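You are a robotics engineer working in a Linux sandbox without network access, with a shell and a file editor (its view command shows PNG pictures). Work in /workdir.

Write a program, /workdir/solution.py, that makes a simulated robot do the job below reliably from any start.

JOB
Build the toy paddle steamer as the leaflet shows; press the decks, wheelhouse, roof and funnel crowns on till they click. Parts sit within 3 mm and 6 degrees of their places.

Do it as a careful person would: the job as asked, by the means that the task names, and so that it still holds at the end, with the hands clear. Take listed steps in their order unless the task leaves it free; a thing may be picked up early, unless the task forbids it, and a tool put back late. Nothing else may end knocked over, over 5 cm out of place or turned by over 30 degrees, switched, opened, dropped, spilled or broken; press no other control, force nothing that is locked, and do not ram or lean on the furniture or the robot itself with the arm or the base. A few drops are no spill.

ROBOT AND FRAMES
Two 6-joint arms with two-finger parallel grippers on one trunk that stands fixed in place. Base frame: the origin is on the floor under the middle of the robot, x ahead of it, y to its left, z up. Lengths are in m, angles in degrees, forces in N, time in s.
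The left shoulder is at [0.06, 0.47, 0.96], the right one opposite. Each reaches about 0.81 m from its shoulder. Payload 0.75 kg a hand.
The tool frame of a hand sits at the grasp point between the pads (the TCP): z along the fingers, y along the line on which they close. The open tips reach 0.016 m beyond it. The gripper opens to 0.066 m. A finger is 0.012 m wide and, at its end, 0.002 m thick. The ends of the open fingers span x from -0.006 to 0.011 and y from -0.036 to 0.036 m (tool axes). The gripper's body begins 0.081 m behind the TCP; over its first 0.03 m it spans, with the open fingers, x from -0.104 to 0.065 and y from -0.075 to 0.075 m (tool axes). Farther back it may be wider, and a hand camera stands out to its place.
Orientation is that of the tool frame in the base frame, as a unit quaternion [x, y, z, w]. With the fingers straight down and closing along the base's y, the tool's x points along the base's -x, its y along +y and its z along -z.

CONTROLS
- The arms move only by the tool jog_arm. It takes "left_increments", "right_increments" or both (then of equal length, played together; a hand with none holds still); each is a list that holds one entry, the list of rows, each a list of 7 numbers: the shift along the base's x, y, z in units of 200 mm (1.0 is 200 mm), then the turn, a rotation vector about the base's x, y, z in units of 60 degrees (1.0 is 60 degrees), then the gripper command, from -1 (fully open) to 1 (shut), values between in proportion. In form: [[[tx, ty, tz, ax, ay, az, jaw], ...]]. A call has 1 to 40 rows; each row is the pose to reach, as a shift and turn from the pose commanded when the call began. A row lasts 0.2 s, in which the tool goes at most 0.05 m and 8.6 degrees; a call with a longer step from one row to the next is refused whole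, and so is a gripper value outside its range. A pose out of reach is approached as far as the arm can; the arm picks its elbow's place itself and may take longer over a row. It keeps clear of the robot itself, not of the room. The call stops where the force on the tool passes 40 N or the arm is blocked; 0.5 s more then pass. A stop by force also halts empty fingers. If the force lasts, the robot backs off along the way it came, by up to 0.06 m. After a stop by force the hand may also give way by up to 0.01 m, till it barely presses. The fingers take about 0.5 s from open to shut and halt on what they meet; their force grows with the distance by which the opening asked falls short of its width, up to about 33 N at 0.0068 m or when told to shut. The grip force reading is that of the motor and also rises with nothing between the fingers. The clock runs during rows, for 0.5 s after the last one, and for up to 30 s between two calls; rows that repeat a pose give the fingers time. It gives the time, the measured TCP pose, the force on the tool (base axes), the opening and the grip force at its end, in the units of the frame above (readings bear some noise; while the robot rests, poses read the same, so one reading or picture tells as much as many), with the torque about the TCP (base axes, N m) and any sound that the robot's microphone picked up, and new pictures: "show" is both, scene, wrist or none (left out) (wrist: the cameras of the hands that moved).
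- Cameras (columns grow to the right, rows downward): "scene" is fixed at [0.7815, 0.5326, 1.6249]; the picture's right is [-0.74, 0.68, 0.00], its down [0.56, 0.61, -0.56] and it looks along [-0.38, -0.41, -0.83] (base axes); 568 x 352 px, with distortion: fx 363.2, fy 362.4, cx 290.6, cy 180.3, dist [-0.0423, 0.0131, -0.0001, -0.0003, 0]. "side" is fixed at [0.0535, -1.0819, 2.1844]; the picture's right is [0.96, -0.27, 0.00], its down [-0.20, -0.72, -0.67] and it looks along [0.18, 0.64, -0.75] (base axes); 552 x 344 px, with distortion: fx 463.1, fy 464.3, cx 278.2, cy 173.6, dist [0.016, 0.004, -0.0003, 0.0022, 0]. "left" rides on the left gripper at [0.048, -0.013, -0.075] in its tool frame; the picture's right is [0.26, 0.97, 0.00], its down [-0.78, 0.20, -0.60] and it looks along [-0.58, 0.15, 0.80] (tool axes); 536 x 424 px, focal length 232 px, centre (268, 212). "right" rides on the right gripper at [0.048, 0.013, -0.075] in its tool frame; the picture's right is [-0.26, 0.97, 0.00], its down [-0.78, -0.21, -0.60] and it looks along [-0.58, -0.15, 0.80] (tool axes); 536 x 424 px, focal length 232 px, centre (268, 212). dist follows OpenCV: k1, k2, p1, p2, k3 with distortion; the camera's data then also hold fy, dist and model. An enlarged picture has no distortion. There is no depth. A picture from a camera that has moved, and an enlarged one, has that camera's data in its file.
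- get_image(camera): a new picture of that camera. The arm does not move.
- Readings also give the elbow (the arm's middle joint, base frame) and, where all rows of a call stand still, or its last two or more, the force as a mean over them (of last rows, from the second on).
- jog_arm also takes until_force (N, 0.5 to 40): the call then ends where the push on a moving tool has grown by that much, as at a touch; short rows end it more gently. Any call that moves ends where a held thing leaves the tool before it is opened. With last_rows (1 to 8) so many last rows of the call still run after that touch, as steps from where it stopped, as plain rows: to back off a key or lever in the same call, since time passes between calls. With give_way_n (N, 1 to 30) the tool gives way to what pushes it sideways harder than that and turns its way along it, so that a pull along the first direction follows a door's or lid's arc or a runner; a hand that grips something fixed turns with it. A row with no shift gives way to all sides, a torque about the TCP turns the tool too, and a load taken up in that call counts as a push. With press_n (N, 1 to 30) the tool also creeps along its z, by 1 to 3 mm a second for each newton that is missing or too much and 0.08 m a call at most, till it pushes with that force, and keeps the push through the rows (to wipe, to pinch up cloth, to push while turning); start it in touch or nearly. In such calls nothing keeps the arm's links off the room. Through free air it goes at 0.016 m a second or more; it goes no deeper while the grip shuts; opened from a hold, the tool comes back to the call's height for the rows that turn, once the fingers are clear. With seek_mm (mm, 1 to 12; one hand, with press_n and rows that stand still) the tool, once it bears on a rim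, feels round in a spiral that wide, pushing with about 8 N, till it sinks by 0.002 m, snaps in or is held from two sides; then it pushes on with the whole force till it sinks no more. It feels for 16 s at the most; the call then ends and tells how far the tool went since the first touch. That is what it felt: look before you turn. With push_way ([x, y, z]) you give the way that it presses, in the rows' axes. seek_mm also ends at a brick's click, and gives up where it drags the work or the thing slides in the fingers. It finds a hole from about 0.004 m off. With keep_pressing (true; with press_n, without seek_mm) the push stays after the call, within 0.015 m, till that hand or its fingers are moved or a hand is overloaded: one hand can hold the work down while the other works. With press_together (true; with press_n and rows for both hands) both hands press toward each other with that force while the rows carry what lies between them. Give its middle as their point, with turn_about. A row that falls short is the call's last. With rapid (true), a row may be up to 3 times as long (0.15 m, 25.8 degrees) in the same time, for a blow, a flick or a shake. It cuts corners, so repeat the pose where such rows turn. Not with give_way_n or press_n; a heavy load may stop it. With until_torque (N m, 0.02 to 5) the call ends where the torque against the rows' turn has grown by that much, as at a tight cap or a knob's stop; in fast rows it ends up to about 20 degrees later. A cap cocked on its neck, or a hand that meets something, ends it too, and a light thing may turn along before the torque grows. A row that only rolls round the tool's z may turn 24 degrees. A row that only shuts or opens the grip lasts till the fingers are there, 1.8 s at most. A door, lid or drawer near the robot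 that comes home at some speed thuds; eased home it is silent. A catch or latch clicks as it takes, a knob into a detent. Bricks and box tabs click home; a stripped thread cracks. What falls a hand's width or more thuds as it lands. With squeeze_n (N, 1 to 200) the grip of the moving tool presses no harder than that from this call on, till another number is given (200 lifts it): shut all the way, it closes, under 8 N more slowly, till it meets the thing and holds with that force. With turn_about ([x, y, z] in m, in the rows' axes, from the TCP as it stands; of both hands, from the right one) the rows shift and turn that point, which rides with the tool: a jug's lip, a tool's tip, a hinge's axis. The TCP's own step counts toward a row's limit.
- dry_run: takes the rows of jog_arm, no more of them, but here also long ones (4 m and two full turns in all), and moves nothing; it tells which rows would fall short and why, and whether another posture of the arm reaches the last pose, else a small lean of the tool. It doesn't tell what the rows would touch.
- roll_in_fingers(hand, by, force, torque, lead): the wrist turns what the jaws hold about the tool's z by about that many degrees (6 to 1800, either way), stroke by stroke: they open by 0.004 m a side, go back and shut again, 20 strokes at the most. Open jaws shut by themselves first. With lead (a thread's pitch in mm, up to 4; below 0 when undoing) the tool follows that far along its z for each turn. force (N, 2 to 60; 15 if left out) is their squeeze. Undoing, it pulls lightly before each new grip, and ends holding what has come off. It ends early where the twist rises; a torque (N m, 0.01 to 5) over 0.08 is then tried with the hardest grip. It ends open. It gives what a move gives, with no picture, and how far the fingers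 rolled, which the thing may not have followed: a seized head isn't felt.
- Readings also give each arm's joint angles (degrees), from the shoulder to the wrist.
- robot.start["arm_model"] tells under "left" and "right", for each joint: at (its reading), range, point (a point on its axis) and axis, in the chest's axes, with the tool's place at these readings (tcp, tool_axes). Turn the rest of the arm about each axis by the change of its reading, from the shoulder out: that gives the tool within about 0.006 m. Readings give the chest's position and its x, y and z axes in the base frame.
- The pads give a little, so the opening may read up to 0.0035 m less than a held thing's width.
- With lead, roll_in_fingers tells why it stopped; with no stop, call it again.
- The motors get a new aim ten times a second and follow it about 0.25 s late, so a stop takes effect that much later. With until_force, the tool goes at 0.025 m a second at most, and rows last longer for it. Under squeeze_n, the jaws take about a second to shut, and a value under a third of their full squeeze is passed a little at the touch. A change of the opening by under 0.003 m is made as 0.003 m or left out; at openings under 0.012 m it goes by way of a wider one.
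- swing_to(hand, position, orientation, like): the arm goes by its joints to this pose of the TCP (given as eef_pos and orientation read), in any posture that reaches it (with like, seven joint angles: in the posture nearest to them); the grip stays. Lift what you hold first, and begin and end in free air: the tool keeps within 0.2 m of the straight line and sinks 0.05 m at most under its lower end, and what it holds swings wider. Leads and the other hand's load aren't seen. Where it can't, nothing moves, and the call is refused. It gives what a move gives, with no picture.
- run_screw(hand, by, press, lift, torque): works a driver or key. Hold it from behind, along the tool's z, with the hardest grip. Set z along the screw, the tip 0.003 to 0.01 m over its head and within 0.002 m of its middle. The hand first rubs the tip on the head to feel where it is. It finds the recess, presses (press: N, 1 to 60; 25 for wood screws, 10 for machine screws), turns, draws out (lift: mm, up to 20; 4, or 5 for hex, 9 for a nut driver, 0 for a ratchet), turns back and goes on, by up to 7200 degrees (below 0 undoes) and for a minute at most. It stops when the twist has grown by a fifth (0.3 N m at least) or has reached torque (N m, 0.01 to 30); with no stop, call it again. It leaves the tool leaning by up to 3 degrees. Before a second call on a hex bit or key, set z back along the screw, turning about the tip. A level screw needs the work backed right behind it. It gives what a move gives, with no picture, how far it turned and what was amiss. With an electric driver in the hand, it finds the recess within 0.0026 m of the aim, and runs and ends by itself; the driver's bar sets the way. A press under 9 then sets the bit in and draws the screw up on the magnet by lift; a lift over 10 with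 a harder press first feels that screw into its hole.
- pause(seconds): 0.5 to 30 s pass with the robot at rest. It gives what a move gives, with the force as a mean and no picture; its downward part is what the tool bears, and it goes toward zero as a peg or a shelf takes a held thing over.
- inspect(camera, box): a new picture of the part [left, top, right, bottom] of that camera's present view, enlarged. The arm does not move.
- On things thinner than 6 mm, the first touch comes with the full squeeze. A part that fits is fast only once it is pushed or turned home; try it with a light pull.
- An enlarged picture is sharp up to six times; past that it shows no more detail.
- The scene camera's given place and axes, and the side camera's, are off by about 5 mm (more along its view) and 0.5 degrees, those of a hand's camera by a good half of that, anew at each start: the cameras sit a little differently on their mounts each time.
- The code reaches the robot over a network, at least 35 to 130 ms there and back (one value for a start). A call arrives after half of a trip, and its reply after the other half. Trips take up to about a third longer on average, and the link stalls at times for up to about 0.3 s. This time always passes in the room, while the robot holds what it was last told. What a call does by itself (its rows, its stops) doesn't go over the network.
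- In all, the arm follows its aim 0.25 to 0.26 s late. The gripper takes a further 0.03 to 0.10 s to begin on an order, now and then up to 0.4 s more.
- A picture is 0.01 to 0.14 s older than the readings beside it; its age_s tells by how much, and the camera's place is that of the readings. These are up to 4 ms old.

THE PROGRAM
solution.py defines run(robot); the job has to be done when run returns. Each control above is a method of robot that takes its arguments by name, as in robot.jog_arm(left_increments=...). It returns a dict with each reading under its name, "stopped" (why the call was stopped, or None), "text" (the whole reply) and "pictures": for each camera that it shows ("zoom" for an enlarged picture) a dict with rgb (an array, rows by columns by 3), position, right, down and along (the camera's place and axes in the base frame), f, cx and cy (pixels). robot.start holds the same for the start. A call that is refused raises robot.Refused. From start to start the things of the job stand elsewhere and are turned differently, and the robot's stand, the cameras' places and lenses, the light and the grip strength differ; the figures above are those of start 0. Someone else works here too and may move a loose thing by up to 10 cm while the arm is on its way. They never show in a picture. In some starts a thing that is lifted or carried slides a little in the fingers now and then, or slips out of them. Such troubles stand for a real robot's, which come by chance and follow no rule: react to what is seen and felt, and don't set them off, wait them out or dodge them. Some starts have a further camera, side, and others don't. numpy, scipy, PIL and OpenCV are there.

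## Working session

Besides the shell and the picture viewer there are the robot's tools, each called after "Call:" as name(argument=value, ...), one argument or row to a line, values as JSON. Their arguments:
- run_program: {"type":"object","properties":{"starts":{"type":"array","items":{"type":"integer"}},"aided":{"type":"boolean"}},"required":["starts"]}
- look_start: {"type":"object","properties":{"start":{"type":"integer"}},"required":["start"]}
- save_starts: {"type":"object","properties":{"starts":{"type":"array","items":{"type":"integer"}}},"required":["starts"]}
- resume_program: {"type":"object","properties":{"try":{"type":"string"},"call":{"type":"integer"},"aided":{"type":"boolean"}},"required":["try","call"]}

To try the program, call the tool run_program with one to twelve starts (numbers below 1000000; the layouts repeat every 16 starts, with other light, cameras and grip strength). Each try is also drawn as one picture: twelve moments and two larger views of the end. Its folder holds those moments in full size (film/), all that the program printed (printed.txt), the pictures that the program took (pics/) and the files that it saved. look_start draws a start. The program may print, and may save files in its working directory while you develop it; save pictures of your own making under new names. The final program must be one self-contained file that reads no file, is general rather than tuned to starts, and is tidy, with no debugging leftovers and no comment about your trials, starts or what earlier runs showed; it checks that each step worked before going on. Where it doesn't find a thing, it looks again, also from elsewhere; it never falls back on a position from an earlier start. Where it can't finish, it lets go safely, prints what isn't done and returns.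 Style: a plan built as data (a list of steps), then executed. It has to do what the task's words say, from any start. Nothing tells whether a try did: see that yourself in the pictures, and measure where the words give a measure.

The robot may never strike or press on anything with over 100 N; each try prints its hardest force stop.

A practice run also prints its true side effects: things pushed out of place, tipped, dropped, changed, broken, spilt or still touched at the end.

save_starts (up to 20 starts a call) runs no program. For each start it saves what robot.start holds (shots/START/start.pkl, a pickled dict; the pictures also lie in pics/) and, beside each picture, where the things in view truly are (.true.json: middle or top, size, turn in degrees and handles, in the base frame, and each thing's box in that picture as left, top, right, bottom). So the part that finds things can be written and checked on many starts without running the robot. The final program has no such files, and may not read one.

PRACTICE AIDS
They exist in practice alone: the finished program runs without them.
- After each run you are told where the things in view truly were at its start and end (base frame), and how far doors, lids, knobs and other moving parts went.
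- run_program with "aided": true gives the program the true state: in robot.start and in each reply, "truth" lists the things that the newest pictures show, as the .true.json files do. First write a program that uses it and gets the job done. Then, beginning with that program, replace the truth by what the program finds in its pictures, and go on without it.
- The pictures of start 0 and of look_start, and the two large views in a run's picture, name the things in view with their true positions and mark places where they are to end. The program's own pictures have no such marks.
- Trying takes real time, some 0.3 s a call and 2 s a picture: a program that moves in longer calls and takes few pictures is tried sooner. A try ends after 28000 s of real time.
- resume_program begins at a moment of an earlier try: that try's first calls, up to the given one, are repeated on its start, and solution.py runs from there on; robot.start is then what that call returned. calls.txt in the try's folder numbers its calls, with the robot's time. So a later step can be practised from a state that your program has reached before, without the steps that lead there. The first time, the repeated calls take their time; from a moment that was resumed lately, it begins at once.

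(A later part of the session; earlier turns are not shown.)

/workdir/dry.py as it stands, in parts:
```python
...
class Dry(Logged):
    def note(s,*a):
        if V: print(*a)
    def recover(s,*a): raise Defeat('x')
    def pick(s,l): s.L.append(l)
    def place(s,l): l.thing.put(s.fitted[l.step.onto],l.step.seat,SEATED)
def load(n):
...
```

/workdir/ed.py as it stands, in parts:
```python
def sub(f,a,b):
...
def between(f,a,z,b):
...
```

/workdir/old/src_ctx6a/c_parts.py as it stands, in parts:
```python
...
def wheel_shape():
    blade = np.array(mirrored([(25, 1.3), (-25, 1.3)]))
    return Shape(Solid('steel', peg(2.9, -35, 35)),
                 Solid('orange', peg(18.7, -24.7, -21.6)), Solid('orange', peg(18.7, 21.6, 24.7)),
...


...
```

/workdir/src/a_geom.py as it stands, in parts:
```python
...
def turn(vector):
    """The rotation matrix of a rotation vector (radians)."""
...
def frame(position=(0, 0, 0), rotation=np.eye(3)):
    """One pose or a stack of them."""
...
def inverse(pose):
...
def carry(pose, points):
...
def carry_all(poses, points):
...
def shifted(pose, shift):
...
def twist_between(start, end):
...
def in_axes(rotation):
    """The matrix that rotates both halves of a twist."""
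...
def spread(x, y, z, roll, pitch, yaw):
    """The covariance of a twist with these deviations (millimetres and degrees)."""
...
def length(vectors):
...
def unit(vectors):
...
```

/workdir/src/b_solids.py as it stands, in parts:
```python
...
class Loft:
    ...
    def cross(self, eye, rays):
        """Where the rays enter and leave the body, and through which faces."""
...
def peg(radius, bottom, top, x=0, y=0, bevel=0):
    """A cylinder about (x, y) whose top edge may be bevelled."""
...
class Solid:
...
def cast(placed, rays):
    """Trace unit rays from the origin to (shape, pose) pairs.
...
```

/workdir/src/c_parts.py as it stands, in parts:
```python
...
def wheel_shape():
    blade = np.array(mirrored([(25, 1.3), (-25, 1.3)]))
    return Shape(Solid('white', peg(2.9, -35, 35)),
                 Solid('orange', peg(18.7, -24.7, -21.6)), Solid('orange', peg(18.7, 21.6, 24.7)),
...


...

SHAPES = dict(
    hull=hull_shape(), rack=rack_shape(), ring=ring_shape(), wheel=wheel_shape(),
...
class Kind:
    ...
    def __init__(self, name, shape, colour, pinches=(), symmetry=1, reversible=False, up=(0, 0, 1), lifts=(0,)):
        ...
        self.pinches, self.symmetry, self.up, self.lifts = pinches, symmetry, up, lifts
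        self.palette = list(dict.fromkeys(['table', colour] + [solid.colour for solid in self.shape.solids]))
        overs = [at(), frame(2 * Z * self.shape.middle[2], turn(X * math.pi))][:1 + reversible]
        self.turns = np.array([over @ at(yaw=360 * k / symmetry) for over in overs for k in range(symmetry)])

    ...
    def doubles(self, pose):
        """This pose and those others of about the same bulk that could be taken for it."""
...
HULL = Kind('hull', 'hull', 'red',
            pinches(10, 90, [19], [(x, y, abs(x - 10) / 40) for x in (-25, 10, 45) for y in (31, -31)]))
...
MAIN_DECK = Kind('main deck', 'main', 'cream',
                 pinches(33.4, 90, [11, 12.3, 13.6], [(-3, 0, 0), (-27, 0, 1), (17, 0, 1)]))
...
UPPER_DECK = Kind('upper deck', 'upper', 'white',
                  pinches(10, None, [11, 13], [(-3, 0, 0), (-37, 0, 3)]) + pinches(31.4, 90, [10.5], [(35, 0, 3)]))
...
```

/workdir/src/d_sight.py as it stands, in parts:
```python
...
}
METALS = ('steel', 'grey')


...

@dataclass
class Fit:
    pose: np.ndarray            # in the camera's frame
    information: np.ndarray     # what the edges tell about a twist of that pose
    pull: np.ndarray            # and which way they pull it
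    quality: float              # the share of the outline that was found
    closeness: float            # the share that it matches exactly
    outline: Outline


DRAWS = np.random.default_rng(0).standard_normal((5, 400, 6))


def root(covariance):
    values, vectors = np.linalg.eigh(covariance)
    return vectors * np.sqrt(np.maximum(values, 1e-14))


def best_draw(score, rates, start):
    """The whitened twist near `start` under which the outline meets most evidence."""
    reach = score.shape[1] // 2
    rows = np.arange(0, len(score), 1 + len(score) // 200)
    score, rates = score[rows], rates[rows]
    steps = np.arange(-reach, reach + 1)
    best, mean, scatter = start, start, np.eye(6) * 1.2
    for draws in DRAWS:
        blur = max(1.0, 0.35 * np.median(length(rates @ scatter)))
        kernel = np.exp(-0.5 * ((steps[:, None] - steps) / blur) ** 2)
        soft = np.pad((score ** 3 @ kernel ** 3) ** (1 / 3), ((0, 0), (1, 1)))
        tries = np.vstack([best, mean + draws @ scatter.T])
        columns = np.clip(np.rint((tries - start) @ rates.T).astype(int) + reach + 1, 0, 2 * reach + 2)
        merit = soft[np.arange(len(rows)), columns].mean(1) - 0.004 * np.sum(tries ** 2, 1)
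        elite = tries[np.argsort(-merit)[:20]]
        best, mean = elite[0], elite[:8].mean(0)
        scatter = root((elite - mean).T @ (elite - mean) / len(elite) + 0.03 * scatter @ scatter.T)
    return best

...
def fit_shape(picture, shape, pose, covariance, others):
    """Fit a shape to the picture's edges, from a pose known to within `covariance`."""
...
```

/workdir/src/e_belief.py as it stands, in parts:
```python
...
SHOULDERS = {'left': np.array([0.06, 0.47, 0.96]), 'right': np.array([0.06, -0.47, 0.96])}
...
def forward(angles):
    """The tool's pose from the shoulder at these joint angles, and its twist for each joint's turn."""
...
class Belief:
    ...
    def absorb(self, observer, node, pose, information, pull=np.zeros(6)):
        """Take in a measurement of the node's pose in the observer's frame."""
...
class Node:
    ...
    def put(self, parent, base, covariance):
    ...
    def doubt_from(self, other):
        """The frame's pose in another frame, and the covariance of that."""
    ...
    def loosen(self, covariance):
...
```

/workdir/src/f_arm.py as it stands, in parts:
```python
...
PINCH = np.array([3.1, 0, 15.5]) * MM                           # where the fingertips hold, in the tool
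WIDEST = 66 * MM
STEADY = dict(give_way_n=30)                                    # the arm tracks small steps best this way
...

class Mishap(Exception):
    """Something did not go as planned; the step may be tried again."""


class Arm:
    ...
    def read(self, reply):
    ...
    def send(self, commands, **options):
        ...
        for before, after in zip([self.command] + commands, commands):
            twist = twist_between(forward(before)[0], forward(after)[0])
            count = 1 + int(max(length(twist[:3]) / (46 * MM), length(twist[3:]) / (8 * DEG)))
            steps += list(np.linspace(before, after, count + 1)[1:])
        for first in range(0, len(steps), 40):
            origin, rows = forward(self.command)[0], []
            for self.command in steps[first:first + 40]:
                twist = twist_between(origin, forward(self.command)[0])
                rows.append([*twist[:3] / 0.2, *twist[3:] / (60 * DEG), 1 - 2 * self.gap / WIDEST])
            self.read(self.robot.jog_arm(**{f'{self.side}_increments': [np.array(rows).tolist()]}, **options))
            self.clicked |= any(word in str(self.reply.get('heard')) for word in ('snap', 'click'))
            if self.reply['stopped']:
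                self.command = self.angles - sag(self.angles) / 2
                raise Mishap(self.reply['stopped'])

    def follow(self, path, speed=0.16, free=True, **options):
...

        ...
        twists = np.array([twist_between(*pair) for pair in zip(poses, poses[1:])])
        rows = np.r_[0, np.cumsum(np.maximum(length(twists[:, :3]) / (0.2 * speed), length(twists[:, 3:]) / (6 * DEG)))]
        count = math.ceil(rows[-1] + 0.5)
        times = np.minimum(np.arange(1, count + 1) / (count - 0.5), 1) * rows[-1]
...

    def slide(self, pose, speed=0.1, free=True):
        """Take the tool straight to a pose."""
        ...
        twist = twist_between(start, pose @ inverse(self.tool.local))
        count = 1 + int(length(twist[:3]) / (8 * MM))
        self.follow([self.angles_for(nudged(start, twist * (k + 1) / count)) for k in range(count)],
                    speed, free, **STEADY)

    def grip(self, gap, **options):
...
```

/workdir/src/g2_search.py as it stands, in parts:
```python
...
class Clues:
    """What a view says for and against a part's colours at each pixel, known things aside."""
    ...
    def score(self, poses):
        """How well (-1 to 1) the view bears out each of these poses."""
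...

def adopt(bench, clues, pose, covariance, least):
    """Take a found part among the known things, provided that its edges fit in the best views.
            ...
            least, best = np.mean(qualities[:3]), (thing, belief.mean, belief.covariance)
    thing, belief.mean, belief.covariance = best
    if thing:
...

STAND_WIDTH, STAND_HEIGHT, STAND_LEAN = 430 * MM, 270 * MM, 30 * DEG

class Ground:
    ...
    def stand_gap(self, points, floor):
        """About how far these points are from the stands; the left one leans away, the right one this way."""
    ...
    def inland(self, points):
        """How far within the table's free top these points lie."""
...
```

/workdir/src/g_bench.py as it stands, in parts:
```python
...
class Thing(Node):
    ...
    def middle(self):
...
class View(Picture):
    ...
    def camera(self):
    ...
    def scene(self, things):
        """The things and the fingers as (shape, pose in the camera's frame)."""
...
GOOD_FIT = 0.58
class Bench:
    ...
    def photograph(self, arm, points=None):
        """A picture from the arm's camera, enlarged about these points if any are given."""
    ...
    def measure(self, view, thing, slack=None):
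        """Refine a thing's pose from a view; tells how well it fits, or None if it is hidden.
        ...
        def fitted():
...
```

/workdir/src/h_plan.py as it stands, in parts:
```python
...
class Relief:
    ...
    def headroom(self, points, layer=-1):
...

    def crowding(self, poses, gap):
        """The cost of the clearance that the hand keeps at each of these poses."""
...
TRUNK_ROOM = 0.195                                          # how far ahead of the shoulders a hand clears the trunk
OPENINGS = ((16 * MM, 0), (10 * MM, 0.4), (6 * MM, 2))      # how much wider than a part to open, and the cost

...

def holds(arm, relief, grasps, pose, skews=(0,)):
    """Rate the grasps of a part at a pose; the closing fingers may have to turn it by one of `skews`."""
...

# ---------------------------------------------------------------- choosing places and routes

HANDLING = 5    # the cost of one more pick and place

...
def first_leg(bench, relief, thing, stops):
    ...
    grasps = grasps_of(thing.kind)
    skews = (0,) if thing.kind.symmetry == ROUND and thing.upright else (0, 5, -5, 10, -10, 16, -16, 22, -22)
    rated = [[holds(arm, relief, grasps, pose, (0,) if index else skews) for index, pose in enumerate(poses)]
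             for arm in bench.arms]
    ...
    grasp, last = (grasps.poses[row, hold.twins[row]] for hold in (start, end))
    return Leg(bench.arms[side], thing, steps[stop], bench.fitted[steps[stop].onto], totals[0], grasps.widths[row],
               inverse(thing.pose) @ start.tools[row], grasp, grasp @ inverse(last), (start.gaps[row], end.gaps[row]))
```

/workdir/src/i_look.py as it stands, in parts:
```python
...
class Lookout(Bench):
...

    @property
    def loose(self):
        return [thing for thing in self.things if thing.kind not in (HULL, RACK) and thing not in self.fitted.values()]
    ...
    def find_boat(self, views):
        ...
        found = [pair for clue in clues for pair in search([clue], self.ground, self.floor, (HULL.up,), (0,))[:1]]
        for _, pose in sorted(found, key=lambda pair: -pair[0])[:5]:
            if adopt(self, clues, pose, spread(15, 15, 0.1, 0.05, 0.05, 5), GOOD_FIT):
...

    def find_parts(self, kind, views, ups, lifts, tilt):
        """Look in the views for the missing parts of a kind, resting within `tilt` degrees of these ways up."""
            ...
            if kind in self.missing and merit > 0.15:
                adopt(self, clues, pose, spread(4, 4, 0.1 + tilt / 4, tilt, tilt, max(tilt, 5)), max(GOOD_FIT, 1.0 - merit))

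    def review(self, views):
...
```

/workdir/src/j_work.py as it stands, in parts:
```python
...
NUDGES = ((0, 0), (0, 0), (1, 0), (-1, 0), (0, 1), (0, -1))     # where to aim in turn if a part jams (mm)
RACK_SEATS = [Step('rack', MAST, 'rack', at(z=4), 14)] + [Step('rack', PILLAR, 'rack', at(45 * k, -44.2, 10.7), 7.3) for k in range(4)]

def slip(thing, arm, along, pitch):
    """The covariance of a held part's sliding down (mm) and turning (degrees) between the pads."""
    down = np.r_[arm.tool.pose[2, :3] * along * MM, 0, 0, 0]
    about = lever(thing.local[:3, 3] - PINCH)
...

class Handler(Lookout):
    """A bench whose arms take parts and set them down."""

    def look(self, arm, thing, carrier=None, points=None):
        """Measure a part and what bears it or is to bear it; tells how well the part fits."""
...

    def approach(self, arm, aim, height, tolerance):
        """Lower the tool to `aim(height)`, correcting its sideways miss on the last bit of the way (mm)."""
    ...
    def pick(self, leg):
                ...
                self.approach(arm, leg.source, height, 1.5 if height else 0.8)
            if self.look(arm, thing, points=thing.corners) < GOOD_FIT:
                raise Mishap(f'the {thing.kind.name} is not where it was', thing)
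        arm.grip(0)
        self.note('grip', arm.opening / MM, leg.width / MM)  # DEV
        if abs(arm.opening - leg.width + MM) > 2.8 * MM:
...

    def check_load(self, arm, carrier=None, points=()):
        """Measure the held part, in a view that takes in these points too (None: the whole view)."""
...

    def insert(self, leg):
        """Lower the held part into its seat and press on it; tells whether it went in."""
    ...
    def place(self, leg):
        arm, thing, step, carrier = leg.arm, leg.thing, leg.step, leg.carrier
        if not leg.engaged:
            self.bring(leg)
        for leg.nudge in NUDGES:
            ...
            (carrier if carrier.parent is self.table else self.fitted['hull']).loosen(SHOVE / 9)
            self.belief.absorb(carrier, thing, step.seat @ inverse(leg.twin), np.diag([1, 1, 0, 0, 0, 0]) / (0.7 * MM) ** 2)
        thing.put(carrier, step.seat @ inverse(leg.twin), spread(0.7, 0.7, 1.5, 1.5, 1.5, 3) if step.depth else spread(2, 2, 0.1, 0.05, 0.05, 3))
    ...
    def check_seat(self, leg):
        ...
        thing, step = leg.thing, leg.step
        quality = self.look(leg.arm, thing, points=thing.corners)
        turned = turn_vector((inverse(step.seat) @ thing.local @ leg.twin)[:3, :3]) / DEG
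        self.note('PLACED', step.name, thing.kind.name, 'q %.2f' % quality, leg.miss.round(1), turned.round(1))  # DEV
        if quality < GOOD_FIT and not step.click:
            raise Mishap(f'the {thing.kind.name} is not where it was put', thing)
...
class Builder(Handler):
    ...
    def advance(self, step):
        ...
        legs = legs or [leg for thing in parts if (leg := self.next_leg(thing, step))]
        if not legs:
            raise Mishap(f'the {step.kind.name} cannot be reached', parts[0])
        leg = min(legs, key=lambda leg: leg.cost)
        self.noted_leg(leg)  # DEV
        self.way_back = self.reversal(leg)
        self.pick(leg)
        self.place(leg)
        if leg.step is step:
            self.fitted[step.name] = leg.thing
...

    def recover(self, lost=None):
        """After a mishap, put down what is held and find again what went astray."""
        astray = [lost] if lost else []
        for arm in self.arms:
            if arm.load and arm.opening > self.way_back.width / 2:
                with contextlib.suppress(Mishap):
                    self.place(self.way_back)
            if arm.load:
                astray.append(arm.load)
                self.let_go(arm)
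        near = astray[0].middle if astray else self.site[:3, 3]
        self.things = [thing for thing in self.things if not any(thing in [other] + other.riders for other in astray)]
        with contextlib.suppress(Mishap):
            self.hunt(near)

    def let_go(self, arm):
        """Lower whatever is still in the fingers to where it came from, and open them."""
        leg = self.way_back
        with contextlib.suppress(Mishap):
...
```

```bash
cd /workdir && cat > e1.py <<'EOF'
from ed import *
sub('d_sight.py',"METALS = ('steel', 'grey')\n","")
sub('c_parts.py',"Solid('white', peg(2.9, -35, 35))","Solid('steel', peg(2.9, -35, 35))")
sub('c_parts.py',"SHAPES = dict(","METALS = ('steel', 'grey')\nSHAPES = dict(")
sub('c_parts.py',"in self.shape.solids]))\n","in self.shape.solids]))\n        self.palette += ['dusk'] * any(metal in self.palette for metal in METALS)\n")
# arm
sub('f_arm.py',"""        rows = np.r_[0, np.cumsum(np.maximum(length(twists[:, :3]) / (0.2 * speed), length(twists[:, 3:]) / (6 * DEG)))]
""","""        rows = np.r_[0, np.cumsum(stride(twists)) / (0.2 * speed)]
""")
sub('f_arm.py',"        count = 1 + int(length(twist[:3]) / (8 * MM))\n","        count = 1 + int(stride(twist) / (8 * MM))\n")
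sub('f_arm.py',"class Mishap(",'''def stride(twists):
    """How long a move counts as: by its shift or, if that tells more, by its turn."""
    return np.maximum(length(twists[..., :3]), 0.3 * length(twists[..., 3:]))


class Mishap(''')
sub('f_arm.py',"""            twist = twist_between(forward(before)[0], forward(after)[0])
            count = 1 + int(max(length(twist[:3]) / (46 * MM), length(twist[3:]) / (8 * DEG)))
""","""            count = 1 + int(stride(twist_between(forward(before)[0], forward(after)[0])) / (43 * MM))
""")
sub('f_arm.py',"""            self.read(self.robot.jog_arm(**{f'{self.side}_increments': [np.array(rows).tolist()]}, **options))
""","""            try:
                self.read(self.robot.jog_arm(**{f'{self.side}_increments': [np.array(rows).tolist()]}, **options))
            except self.robot.Refused as refusal:
                raise Mishap(str(refusal)) from refusal
            self.command = steps[first:first + 40][-1]
""")
sub('f_arm.py',"""            for self.command in steps[first:first + 40]:
                twist = twist_between(origin, forward(self.command)[0])
""","""            for command in steps[first:first + 40]:
                twist = twist_between(origin, forward(command)[0])
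""")
# adoption
between('g2_search.py',"def adopt(","    thing, belief.mean, belief.covariance = best",'''def adopt(bench, clues, poses, covariance, least):
    """Take a found part among the known things, at that one of these poses where its edges fit best, if well enough."""
    belief, kind = bench.belief, clues[0].kind
    before = best = None, belief.mean, belief.covariance
    for pose, scores in zip(poses, np.transpose([clue.score(poses) for clue in clues])):
        _, belief.mean, belief.covariance = before
        thing = Thing(kind, bench.table, inverse(bench.table.pose) @ pose, covariance)
        fits = (bench.measure(clues[index].view, thing) for index in np.argsort(-scores) if scores[index])
        qualities = list(itertools.islice((quality for quality in fits if quality is not None), 8))
        bench.note('adopt', kind.name, int(pose is not poses[0] and (pose != poses[0]).any()), 'least %.2f' % least, np.round(qualities, 2), thing.pose[:3, 3].round(3), thing.pose[2, :3].round(2))  # DEV
        if qualities and np.mean(qualities[:3]) > least:
            least, best = np.mean(qualities[:3]), (thing, belief.mean, belief.covariance)
''')
sub('g2_search.py',"STAND_WIDTH, STAND_HEIGHT, STAND_LEAN = ",'''def mistaken(bench, view, thing):
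    """Whether a close view shows that a part lies another way round than was thought; if so, that is put right."""
    others, merits_, poses = [other for other in bench.things if other is not thing], [], []
    clues, axes = Clues(view, thing.kind, others), in_axes(view.camera[:3, :3])
    doubt = thing.doubt_from(view.arm.camera)[1] + axes.T @ spread(2, 2, 0.5, 0.1, 0.1, 3) @ axes
    for pose in thing.kind.doubles(thing.pose):
        fit = fit_shape(view, thing.shape, inverse(view.camera) @ pose, doubt, view.scene(others))
        poses.append(view.camera @ fit.pose if fit else pose)
        merits_.append(fit.quality + clues.score(poses[-1][None])[0] if fit and fit.quality > GOOD_FIT else 0)
    if max(merits_) < merits_[0] + 0.06:
        return False
    bench.note('MISTAKEN', thing.kind.name, np.round(merits_, 2))  # DEV
    thing.put(bench.table, inverse(bench.table.pose) @ poses[np.argmax(merits_)], spread(2, 2, 1, 2, 2, 3))
    bench.measure(view, thing)
    return True


STAND_WIDTH, STAND_HEIGHT, STAND_LEAN = '''.replace('merits_','scores'))
between('i_look.py',"        for _, pose in sorted(found","    def find_parts",'''        poses = [pose for _, pose in sorted(found, key=lambda pair: -pair[0])[:4]] + ([known.pose] if known else [])
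        poses = np.reshape([HULL.doubles(pose) for pose in poses], (-1, 4, 4))
        if len(poses) and adopt(self, clues, poses, spread(15, 15, 0.1, 0.05, 0.05, 5), GOOD_FIT) and known:
            known.put(self.table, self.things.pop().local, spread(1.5, 1.5, 0.1, 0.05, 0.05, 1))
            self.things += [known] + known.riders

''')
sub('i_look.py',"""                adopt(self, clues, pose, spread(4, 4, 0.1 + tilt / 4, tilt, tilt, max(tilt, 5)), max(GOOD_FIT, 1.0 - merit))
""","""                poses = kind.doubles(pose)
                poses = poses if ups is kind.rests else poses[poses[:, 2, :3] @ pose[2, :3] > 0.9]
                doubt = spread(4, 4, 0.1 + tilt / 4, tilt, tilt, max(tilt, 5))
                adopt(self, clues, poses, doubt, max(GOOD_FIT, 1.0 - merit))
""")
# planning
sub('h_plan.py',"    def crowding(",'''    def bumps(self, shape, poses):
        """Whether a shape that slid to each of these poses would have run into anything."""
        points = carry_all(poses, skin_points(shape)[::3])
        return (self.headroom(points, 0) < -3 * MM) | (self.ground.stand_gap(points, self.floor).min(-1) < 0)

    def crowding(''')
between('h_plan.py',"def holds(","\n\n# ---------------------------------------------------------------- choosing places",'''def holds(arm, relief, kind, pose, skews=(0,)):
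    """Rate the grasps of a part at a pose; the closing fingers may have to turn it by one of `skews`."""
    grasps = grasps_of(kind)
    count, square = len(grasps.poses), pose @ grasps.poses @ frame(PINCH)
    best = Holds(np.full(count, np.inf), np.zeros(count, int), np.zeros((count, 4, 4)), np.zeros(count))
    for skew in np.multiply(skews, DEG):
        tools = frame(square[..., :3, 3], turn(Z * skew) @ square[..., :3, :3]) @ frame(-PINCH)
        strains = strain(arm, tools) + abs(skew) / (2 * DEG)
        if skew:
            rows = np.flatnonzero(strains.min(1) < best.costs)
            strains[rows] += 10 * relief.bumps(kind.shape, tools[rows, :1] @ np.linalg.inv(grasps.poses[rows, :1]))
        for width, (opening, (spare, _)) in itertools.product(set(grasps.widths), enumerate(OPENINGS)):
            gap = min((width + 12 * MM * math.sin(abs(skew))) / math.cos(skew) + spare, WIDEST)
            least = strains + np.where(grasps.widths == width, grasps.costs[:, opening], np.inf)[:, None]
            for twins in np.argsort(least, 1).T:
                rows = np.flatnonzero(least[np.arange(count), twins] + 0.2 < best.costs)
                if not len(rows):
                    break
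                costs = least[rows, twins[rows]] + relief.crowding(tools[rows, twins[rows]], gap)
                rows, costs = rows[costs < best.costs[rows]], costs[costs < best.costs[rows]]
                best.costs[rows], best.gaps[rows] = costs, gap
                best.twins[rows], best.tools[rows] = twins[rows], tools[rows, twins[rows]]
    return best
''')
sub('h_plan.py',"OPENINGS = (","SKEWS = (0, 5, -5, 10, -10, 16, -16, 22, -22)               # how far the closing fingers can turn a lying part\nOPENINGS = (")
sub('h_plan.py',"else (0, 5, -5, 10, -10, 16, -16, 22, -22)\n","else SKEWS\n")
sub('h_plan.py',"holds(arm, relief, grasps, pose, (0,)","holds(arm, relief, thing.kind, pose, (0,)")
between('h_plan.py',"@dataclass\nclass Leg:","    @property\n    def miss",'''@dataclass
class Errand:
    """Something that an arm is to do with a part."""
    arm: Arm
    thing: Thing
    cost: float             # of the part's whole way
    reach: np.ndarray       # the tool's pose in the part's frame when it gets there
    gaps: tuple             # how wide to open when coming and when leaving

    def source(self, height):
        """The tool's pose this far (mm) above where it meets the part."""
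        return at(z=height) @ self.thing.pose @ self.reach


@dataclass
class Tow(Errand):
    """Pulling a part over the table with the shut fingers behind it."""
    pull: np.ndarray        # the tool's shift
    result: np.ndarray      # where the part should end


@dataclass
class Leg(Errand):
    """One pick and place."""
    step: Step              # where it leads
    carrier: Node           # what is to bear the part there
    width: float
    grasp: np.ndarray       # the tool's pose in the part's frame once the fingers are closed
    twin: np.ndarray        # the look-alike turn of the part that is to match the seat
    offset: np.ndarray = field(default_factory=at)      # how to aim off the seat, in the carrier's frame

    def target(self, height):
        """The tool's pose that has the held part this far (mm) above its seat."""
        return self.carrier.pose @ at(z=height) @ self.offset @ self.step.seat @ inverse(self.thing.local @ self.twin)

''')
between('h_plan.py',"    return Leg(bench.arms[side]",None,'''    return Leg(bench.arms[side], thing, totals[0], inverse(thing.pose) @ start.tools[row], (start.gaps[row], end.gaps[row]),
               steps[stop], bench.fitted[steps[stop].onto], grasps.widths[row], grasp, grasp @ inverse(last))


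def tows(bench, thing):
    """The ways to pull a part that cannot be grasped to where it can."""
    whole, around = bench.relief(), bench.relief(thing)
    level = np.r_[thing.middle[:2], thing.corners[:, 2].min() + 3 * MM]
    hooks = np.array([at(x=behind) @ frame(rotation=turn(Y * (180 - lean) * DEG)) @ frame(-FINGERTIP)
                      for behind in range(8, 30, 3) for lean in range(0, 51, 5)])
    for arm, bearing, share in itertools.product(bench.arms, range(-60, 61, 15), (0.15, 0.3, 0.5, 0.7, 0.85)):
        x, y, _ = level - SHOULDERS[arm.side]
        heading = turn(Z * (math.atan2(y, x) + bearing * DEG))
        away, across = heading[:, 0], (thing.corners - level) @ heading[:, 1]
        eye = level + heading @ (0.3, across.min() + share * np.ptp(across), 0)
        (depth,), _, _, (normal,) = cast([(thing.shape, shifted(thing.pose, -eye))], -away[None])
        for distance in np.array([15, 30, 45]) * MM if normal @ away > 0.85 else ():
            touch, pull = eye - depth * away, -(distance + 5 * MM) * away
            swing = np.cross(touch - level, -distance * away) / (length(touch - level) ** 2 + 0.6 * thing.shape.radius ** 2)
            tools, result = frame(touch, heading) @ hooks, frame(touch - distance * away, turn(swing)) @ shifted(thing.pose, -touch)
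            costs = strain(arm, tools) + whole.crowding(tools, 0)
            costs += strain(arm, shifted(tools, pull)) + around.crowding(shifted(tools, pull), 0)
            if costs.min() < np.inf and not around.bumps(thing.shape, result) and bench.ground.inland(level + pull) > 20 * MM:
                after = min(holds(other, around, thing.kind, result, SKEWS).costs.min() for other in bench.arms)
                if after < np.inf:
                    yield Tow(arm, thing, costs.min() + 2 * after, inverse(thing.pose) @ tools[costs.argmin()], (0, 0), pull, result)
''')
sub('f_arm.py',"WIDEST = ","FINGERTIP = np.array([8.2, 0, 17.2]) * MM                       # their corner on the camera's side\nWIDEST = ")
# work
between('j_work.py',"    def look(","    def approach(",'''    def base_of(self, carrier):
        """The thing on the table that a carrier is or belongs to; None for the table."""
        return None if carrier is self.table else carrier if carrier.parent is self.table else self.fitted['hull']

    def look(self, arm, thing, carrier, points):
        """Measure a part and what bears it or is to bear it, in a view of these points (None: the whole view)."""
        view, base = self.photograph(arm, points), self.base_of(carrier)
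        base_quality = self.measure(view, base, SHOVE) if base else None
        if base and carrier is not base:
            self.measure(view, carrier)
        slack = slip(thing, arm, 4, 8) if thing is arm.load else spread(4, 4, 4, 8, 8, 8) if base else SHOVE
        quality = self.measure(view, thing, slack) or 0
        self.looked(view)  # DEV
        return Sight(view, quality > GOOD_FIT, base_quality is None or base_quality > GOOD_FIT)

    def look_at(self, arm, thing):
        return self.look(arm, thing, thing.parent, thing.corners)

''')
sub('j_work.py',"class Handler(",'''@dataclass
class Sight:
    view: View
    shows_part: bool        # where it was thought to be
    allows_base: bool       # false if the view shows that its carrier is gone


class Handler(''')
between('j_work.py',"    def pick(","        arm.grip(0)\n",'''    def reach_for(self, errand):
        """Bring the fingers down to a part, watching it on the way."""
        arm, thing = errand.arm, errand.thing
        top = max(thing.corners[:, 2].max() - carry(errand.source(0), PINCH)[2], 0) / MM
        arm.gap = max(errand.gaps[0], 20 * MM)
        self.travel(arm, errand.source(top + 30))
        arm.gap = errand.gaps[0]
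        for heights in ((), (top + 7,), (top + 1, 0)):
            for height in heights:
                self.approach(arm, errand.source, height, 1.5 if height else 0.8)
            sight = self.look_at(arm, thing)
            if not heights and mistaken(self, sight.view, thing):
                raise Mishap(f'the {thing.kind.name} lies another way round')
            if not sight.shows_part:
                raise Mishap(f'the {thing.kind.name} is not where it was', thing)

    def tow(self, tow):
        arm, thing = tow.arm, tow.thing
        self.reach_for(tow)
        thing.put(self.table, inverse(self.table.pose) @ tow.result, spread(6, 6, 0.1, 0.05, 0.05, 6))
        arm.slide(shifted(tow.source(0) @ inverse(tow.reach) @ inverse(tow.result) @ arm.tool.pose, tow.pull), 0.03)
        arm.slide(at(z=30) @ shifted(arm.tool.pose, -5 * MM * unit(tow.pull)))
        if not self.look_at(arm, thing).shows_part:
            raise Mishap(f'the {thing.kind.name} did not follow the fingers', thing)

    def pick(self, leg):
        arm, thing = leg.arm, leg.thing
        self.reach_for(leg)
'''.replace("tow.source(0) @ inverse(tow.reach) @ inverse(tow.result) @ arm.tool.pose","arm.tool.pose"))
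between('j_work.py',"    def check_load(","    def insert(",'''    def check_load(self, arm, carrier, points=()):
        """Measure the held part, in a view that takes in these points too (None: the whole view)."""
        thing = arm.load
        thing.loosen(slip(thing, arm, 0.3, 0.5))
        sight = self.look(arm, thing, carrier, None if points is None else np.vstack([thing.corners, *points]))
        if not sight.shows_part and not self.look(arm, thing, carrier, thing.corners).shows_part:
            raise Mishap(f'the {thing.kind.name} has shifted in the fingers')
        return sight

    def bring(self, leg):
        """Lift the held part and take it to above its seat; where it hides that, look from beside it first."""
        def sighted(aside):
            self.travel(arm, shifted(leg.target(leg.step.depth + 25), aside * MM * abeam))
            return not base or self.check_load(arm, leg.carrier, None).allows_base

        arm, base = leg.arm, self.base_of(leg.carrier)
        abeam = leg.carrier.pose[:3, 1] * np.sign(carry(inverse(leg.carrier.pose), SHOULDERS[arm.side])[1])
        arm.slide(at(z=25) @ arm.tool.pose, 0.06)
        self.check_load(arm, self.table)
        self.note('inhand', (twist_between(leg.grasp, inverse(leg.thing.local)) / np.repeat([MM, DEG], 3)).round(1))  # DEV
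        if base and leg.thing.kind in (MAIN_DECK, UPPER_DECK) or not sighted(0):
            if not sighted(65):
                raise Mishap(f'the {base.kind.name} is not where it was', base)
            sighted(0)

    def align(self, leg):
        """Lower the held part to just above the mouth of its seat, watching both."""
        for height, tolerance in ((11, 2), (5, 1.2)):
            self.approach(leg.arm, leg.target, leg.step.depth + height, tolerance)
            self.check_load(leg.arm, leg.carrier, carry(leg.carrier.pose @ leg.step.seat, leg.thing.shape.corners))
        self.approach(leg.arm, leg.target, leg.step.depth + 1.5, 0.6 if leg.step.depth else 2)
        self.note('mouth', leg.miss.round(1))  # DEV

    def tuck(self, leg):
        """Dip one corner of the held part into its seat, draw it up against the walls and level the part."""
        def offsets(corner):
            x, y, _ = np.sign(corner)
            return [at(x * ahead, y * aside) @ frame(corner, turn(Y * x * pitch * DEG) @ turn(-X * y * roll * DEG)) @ frame(-corner)
                    for ahead, aside, pitch, roll in TUCKING]

        corners = carry(leg.step.seat, leg.thing.shape.solids[0].body.outlines[0])
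        choice = np.array([offsets(corner) for corner in corners if abs(corner[1]) > corners[:, 1].max() - MM])
        tools = replace(leg, offset=choice).target(leg.step.depth)
        costs = strain(leg.arm, tools) + self.relief(leg.thing).crowding(tools, leg.width)
        stages = leg.offset @ choice[costs.sum(1).argmin()]
        self.note('tuck', costs.sum(1).round(1))  # DEV
        self.align(replace(leg, offset=stages[0]))
        for leg.offset in stages:
            leg.arm.slide(leg.target(leg.step.depth / 2), 0.04, free=False)
            self.state(leg.arm, 'tucked', twist_between(leg.target(leg.step.depth / 2), leg.arm.tool.pose) / np.repeat([MM, DEG], 3))  # DEV

''')
sub('j_work.py',"RACK_SEATS = ","""# How far past the walls the leading corner aims (mm) and how the part is pitched and rolled (degrees), by stage.
TUCKING = ((-3, -3, 6, 7), (3, 3, 6, 7), (3, 3, 6, 0), (2, 0, 0, 0), (0, 0, 0, 0))
RACK_SEATS = """)
sub('j_work.py',"            self.look(arm, thing, points=thing.corners)\n            self.approach(arm, aim, 1.5","            self.look_at(arm, thing)\n            self.approach(arm, aim, 1.5")
between('j_work.py',"        if not leg.engaged:\n            self.bring(leg)","            self.belief.absorb(carrier",'''        for attempt, nudge in enumerate(NUDGES):
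            leg.offset = at(*nudge)
            if attempt or not leg.engaged:
                self.bring(leg)
                (self.tuck if step.tucked else self.align)(leg)
            if self.insert(leg):
                break
        else:
            raise Mishap(f'the {thing.kind.name} does not go in', self.base_of(carrier))
        if step.depth:
            self.base_of(carrier).loosen(SHOVE / 9)
''')
sub('j_work.py',"        quality = self.look(leg.arm, thing, points=thing.corners)\n","        sight = self.look_at(leg.arm, thing)\n")
sub('j_work.py',"'q %.2f' % quality, ","")
sub('j_work.py',"        if quality < GOOD_FIT and not step.click:","        if not sight.shows_part and not step.click:")
sub('j_work.py',"""        if not legs:
            raise Mishap(f'the {step.kind.name} cannot be reached', parts[0])
""","""        if not legs:
            tow = min(tows(self, parts[0]), key=lambda tow: tow.cost, default=None)
            if not tow:
                raise Mishap(f'the {step.kind.name} cannot be reached', parts[0])
            self.note('TOW', tow.thing.kind.name, tow.arm.side, '%.1f' % tow.cost, tow.pull.round(3), (carry(tow.reach, FINGERTIP) / MM).round(), tow.source(0)[2, 2].round(2))  # DEV
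            self.tow(tow)
            return False
""")
between('j_work.py',"    def recover(","    def let_go(",'''    def recover(self, lost=None):
        """After a mishap, put down what is held and find again what went astray."""
        self.astray = [lost] if lost else []
        for arm in self.arms:
            if arm.load and arm.opening > self.way_back.width / 2:
                with contextlib.suppress(Mishap):
                    self.place(self.way_back)
            if arm.load:
                self.astray.append(arm.load)
                self.let_go(arm)
        near = self.astray[0].middle if self.astray else self.site[:3, 3]
        self.astray += [rider for thing in self.astray for rider in thing.riders]
        self.things = [thing for thing in self.things if thing not in self.astray]
        with contextlib.suppress(Mishap):
            self.hunt(near)
        self.astray = []

''')
sub('./dry.py',"    def pick(s,l)","    def tow(s,t): print('TOW',t.cost,t.pull,carry(t.reach,FINGERTIP),tilt(t.source(0))); t.thing.put(s.table,inverse(s.table.pose)@t.result,SEATED)\n    def pick(s,l)")
EOF
python e1.py; cat rec.py; python t26.py | grep -E "motor|ballast|paddle"; python dry.py 4 10
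```

```text
"""Recording wrapper for development."""
import pickle
class Rec:
    def __init__(s,robot):
        s.r=robot; s.start=robot.start; s.Refused=robot.Refused; s.f=open('rec.pkl','wb'); s.n=0; s.truth=robot.start.get('truth'); s.t=0
        pickle.dump(('start',{},dict(robot.start)),s.f)
    def __getattr__(s,name):
        def call(**kw):
            out=getattr(s.r,name)(**kw); s.n+=1; s.t=out.get('t',s.t)
            if out.get('truth'): s.truth=out['truth']
            pickle.dump((name,kw,dict(out)),s.f); s.f.flush(); return out
        return call
def records(path):
    f=open(path,'rb')
    while True:
        try: yield pickle.load(f)
        except EOFError: return
ballast 2 0.15/0.14 0.28/0.29 0.43/0.42 0.30/0.53 0.36/0.57 0.52/0.60 0.46/0.69
motor 4 0.00/0.22(39 174) 0.00/0.27(38 115) 0.00/0.30(43 193) 0.00/0.34(33 90) -0.00/0.36(41 137) 0.00/0.37(33 194) 0.00/0.38(42 196)
paddle wheel 3 -0.03/-0.03(39 69) 0.59/0.75 0.61/0.76 0.65/0.79 0.69/0.81 0.65/0.90 0.68/0.92
4 21s 23 legs FAIL ['main deck'] roof>:r7/5 padd>:r7/8 pill>:l9/10 ball>:l10/5 hull>:r15/10 hull:r6/5 moto:l16/15 ball:l16/0
10 14s 26 legs  roof>:r7/5 moto>:r7/5 padd>:r8/8 pill>:l11/10 hull:r7/10 ball:r16/15 main>:l62/30 main>:l34/5 main:l22/35 salo:l21/30
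```

```bash
cd /workdir && cat > t31.py <<'EOF'
from dry import *
import h_plan,inspect
src=inspect.getsource(h_plan.tows).replace("            if costs.min() < np.inf and","            print(arm.side,bearing,share,distance,np.round([strain(arm,tools).min(),whole.crowding(tools,0).min(),costs.min()],1),around.bumps(thing.shape,result),(swing[2]/DEG).round(),min(holds(other, around, thing.kind, result, SKEWS).costs.min() for other in bench.arms).round(1)) if arm.side=='left' else 0\n            if costs.min() < np.inf and")
exec(src,vars(h_plan))
b=load(4); b.site_hull(); print(list(h_plan.tows(b,b.of_kind(MAIN_DECK)[0])))
EOF
python t31.py
```

```text
left -60 0.15 0.015 [inf 0.4 inf] False -2.0 inf
left -60 0.15 0.03 [inf 0.4 inf] False -4.0 inf
left -60 0.15 0.045 [inf 0.4 inf] False -6.0 inf
left -60 0.3 0.015 [inf 0.5 inf] False -1.0 inf
left -60 0.3 0.03 [inf 0.5 inf] False -2.0 inf
left -60 0.3 0.045 [inf 0.5 inf] False -3.0 inf
left -60 0.5 0.015 [inf  1. inf] False 0.0 inf
left -60 0.5 0.03 [inf  1. inf] False 0.0 inf
left -60 0.5 0.045 [inf  1. inf] False 0.0 16.6
left -45 0.15 0.015 [inf 0.4 inf] False -3.0 inf
left -45 0.15 0.03 [inf 0.4 inf] False -6.0 inf
left -45 0.15 0.045 [inf 0.4 inf] False -8.0 inf
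left -45 0.3 0.015 [inf 0.6 inf] False -2.0 inf
left -45 0.3 0.03 [inf 0.6 inf] False -3.0 inf
left -45 0.3 0.045 [inf 0.6 inf] False -5.0 inf
left -30 0.3 0.015 [inf 0.6 inf] False -2.0 inf
left -30 0.3 0.03 [inf 0.6 inf] False -4.0 inf
left -30 0.3 0.045 [inf 0.6 inf] False -6.0 17.1
left -15 0.15 0.015 [inf 0.4 inf] False -4.0 inf
left -15 0.15 0.03 [inf 0.4 inf] False -8.0 inf
left -15 0.15 0.045 [inf 0.4 inf] False -12.0 inf
left 0 0.15 0.015 [inf 0.4 inf] False -5.0 inf
left 0 0.15 0.03 [inf 0.4 inf] False -9.0 inf
left 0 0.15 0.045 [inf 0.4 inf] True -14.0 inf
left 0 0.3 0.015 [inf 0.4 inf] False -4.0 inf
left 0 0.3 0.03 [inf 0.4 inf] False -7.0 inf
left 0 0.3 0.045 [inf 0.4 inf] True -11.0 inf
left 0 0.5 0.015 [4.8 0.4 inf] False 0.0 inf
left 0 0.5 0.03 [4.8 0.4 inf] False 1.0 inf
left 0 0.5 0.045 [4.8 0.4 inf] True 1.0 inf
left 0 0.7 0.015 [4.  0.4 inf] False 5.0 inf
left 0 0.7 0.03 [4.  0.4 inf] False 10.0 inf
left 0 0.7 0.045 [4.  0.4 inf] True 15.0 27.8
left 0 0.85 0.015 [3.7 0.4 inf] False 6.0 16.3
left 0 0.85 0.03 [3.7 0.4 inf] False 12.0 inf
left 0 0.85 0.045 [3.7 0.4 inf] True 18.0 inf
left 15 0.15 0.015 [inf 0.4 inf] False -5.0 inf
left 15 0.15 0.03 [inf 0.4 inf] False -11.0 inf
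left 15 0.15 0.045 [inf 0.4 inf] True -16.0 inf
left 15 0.3 0.015 [inf 0.4 inf] False -4.0 inf
left 15 0.3 0.03 [inf 0.4 inf] False -8.0 inf
left 15 0.3 0.045 [inf 0.4 inf] True -13.0 inf
left 15 0.5 0.015 [5.4 0.4 inf] False 0.0 16.2
left 15 0.5 0.03 [5.4 0.4 inf] False 0.0 inf
left 15 0.5 0.045 [5.4 0.4 inf] True 0.0 inf
left 15 0.7 0.015 [4.4 0.4 inf] False 4.0 inf
left 15 0.7 0.03 [4.4 0.4 inf] False 9.0 inf
left 15 0.7 0.045 [4.4 0.4 inf] True 13.0 39.8
left 15 0.85 0.015 [3.7 0.4 inf] False 6.0 inf
left 15 0.85 0.03 [3.7 0.4 inf] False 12.0 10.5
left 15 0.85 0.045 [3.7 0.4 inf] True 17.0 inf
left 30 0.15 0.015 [inf 0.4 inf] False -6.0 inf
left 30 0.15 0.03 [inf 0.4 inf] False -12.0 inf
left 30 0.15 0.045 [inf 0.4 inf] True -18.0 inf
left 30 0.3 0.015 [inf 0.4 inf] False -4.0 inf
left 30 0.3 0.03 [inf 0.4 inf] False -9.0 inf
left 30 0.3 0.045 [inf 0.4 inf] True -13.0 inf
left 30 0.5 0.015 [inf 0.4 inf] False 0.0 16.2
left 30 0.5 0.03 [inf 0.4 inf] False 0.0 inf
left 30 0.5 0.045 [inf 0.4 inf] True 0.0 inf
left 30 0.7 0.015 [ 4.8  0.4 14.3] False 4.0 inf
left 30 0.7 0.03 [4.8 0.4 inf] False 8.0 22.9
left 30 0.7 0.045 [4.8 0.4 inf] True 13.0 inf
left 30 0.85 0.015 [4.  0.4 inf] False 5.0 inf
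left 30 0.85 0.03 [4.  0.4 inf] False 10.0 inf
left 30 0.85 0.045 [4.  0.4 inf] True 16.0 26.1
left 45 0.15 0.015 [inf 0.4 inf] False -6.0 inf
left 45 0.15 0.03 [inf 0.4 inf] False -12.0 inf
left 45 0.15 0.045 [inf 0.4 inf] True -18.0 inf
left 45 0.3 0.015 [inf 0.4 inf] False -4.0 inf
left 45 0.3 0.03 [inf 0.4 inf] False -9.0 inf
left 45 0.3 0.045 [inf 0.4 inf] True -13.0 inf
left 45 0.5 0.015 [inf 0.4 inf] False 0.0 inf
left 45 0.5 0.03 [inf 0.4 inf] False 1.0 inf
left 45 0.5 0.045 [inf 0.4 inf] True 1.0 inf
left 45 0.7 0.015 [inf 0.4 inf] False 4.0 inf
left 45 0.7 0.03 [inf 0.4 inf] False 7.0 inf
left 45 0.7 0.045 [inf 0.4 inf] False 11.0 inf
left 45 0.85 0.015 [6.5 0.4 inf] False 4.0 inf
left 45 0.85 0.03 [6.5 0.4 inf] False 9.0 inf
left 45 0.85 0.045 [6.5 0.4 inf] False 13.0 26.4
[]
```

```bash
cd /workdir && cat > t31.py <<'EOF'
from dry import *
for n in (4,10,3,1,6):
    b=load(n); b.site_hull(); t=b.of_kind(MAIN_DECK)[0]; m=b.of_kind(MAST)[0]
    for f in b.of_kind(FLAG): b.things.remove(f)
    for w in (1,0):
        if not w: b.things.remove(m)
        l=b.next_leg(t,PLAN[2]); T=sorted(tows(b,t),key=lambda t:t.cost)[:4]
        print(n,'mast' if w else 'none',(carry(inverse(t.pose),m.pose[:3,3])/MM).round(),l and round(l.cost),'hold %.1f'%holds(b.arms[0],b.relief(t),t.kind,t.pose,SKEWS).costs.min(),[(round(x.cost),round(length(x.pull)/MM),round(tilt(x.source(0)))) for x in T],flush=True)
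EOF
python t31.py
```

```text
4 mast [-71. -96.   4.] None hold inf []
4 none [-71. -96.   4.] None hold inf [(25, 35, 35), (25, 35, 35), (26, 35, 40), (29, 35, 35)]
10 mast [ -24. -156.    4.] 62 hold 14.2 [(12, 50, 30), (12, 50, 30), (13, 50, 30), (13, 50, 35)]
10 none [ -24. -156.    4.] 62 hold 14.2 [(12, 50, 30), (12, 50, 30), (13, 50, 30), (13, 50, 35)]
3 mast [ -98. -138.    4.] 34 hold 8.7 [(10, 50, 25), (11, 35, 25), (11, 35, 25), (11, 35, 25)]
3 none [ -98. -138.    4.] 34 hold 8.7 [(10, 50, 25), (11, 35, 25), (11, 35, 25), (11, 35, 25)]
1 mast [ -73. -139.    4.] 34 hold 2.7 [(9, 50, 25), (9, 20, 20), (9, 20, 25), (9, 20, 25)]
1 none [ -73. -139.    4.] 34 hold 2.7 [(9, 50, 25), (9, 20, 20), (9, 20, 25), (9, 20, 25)]
6 mast [  27. -176.    4.] 24 hold 0.7 [(3, 50, 5), (4, 35, 10), (4, 20, 10), (4, 50, 15)]
6 none [  27. -176.    4.] 24 hold 0.7 [(3, 50, 5), (4, 35, 10), (4, 20, 10), (4, 50, 15)]
```

Call:
look_start(
  start=4,
)

```text
t: 0.0
left_eef_pos: [0.2791, 0.0767, 1.0789]
left_orientation: [0.003, 1.0, 0.011, -0.007]
left_contact_force: [-0.5, -0.1, -0.6]
left_moment: [0.0, 0.01, 0.0]
left_opening: 0.0659
left_grasp_force: 0.1
left_joint angles: [60.8, 20.6, 0.0, 58.2, 0.1, 102.7, 60.6]
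left_elbow: [0.1391, 0.329, 1.22]
right_eef_pos: [0.4267, -0.2986, 1.0431]
right_orientation: [-0.001, 1.0, -0.005, -0.01]
right_contact_force: [-0.2, 0.0, 0.3]
right_moment: [0.03, 0.01, 0.01]
right_opening: 0.0659
right_grasp_force: 0.1
right_joint angles: [25.1, 9.8, 0.0, 80.7, 0.0, 90.9, 25.0]
right_elbow: [0.1589, -0.4229, 1.2451]
chest position: [-0.0001, 0.0002, 0.9599]
chest axes: [[1.0, -0.0005, 0.0], [0.0005, 1.0, 0.0], [0.0, 0.0, 1.0]]
pictures: runs/037_start4/pics/000_scene.png, runs/037_start4/pics/000_right.png, runs/037_start4/pics/000_left.png, runs/037_start4/pics/000_side.png
```

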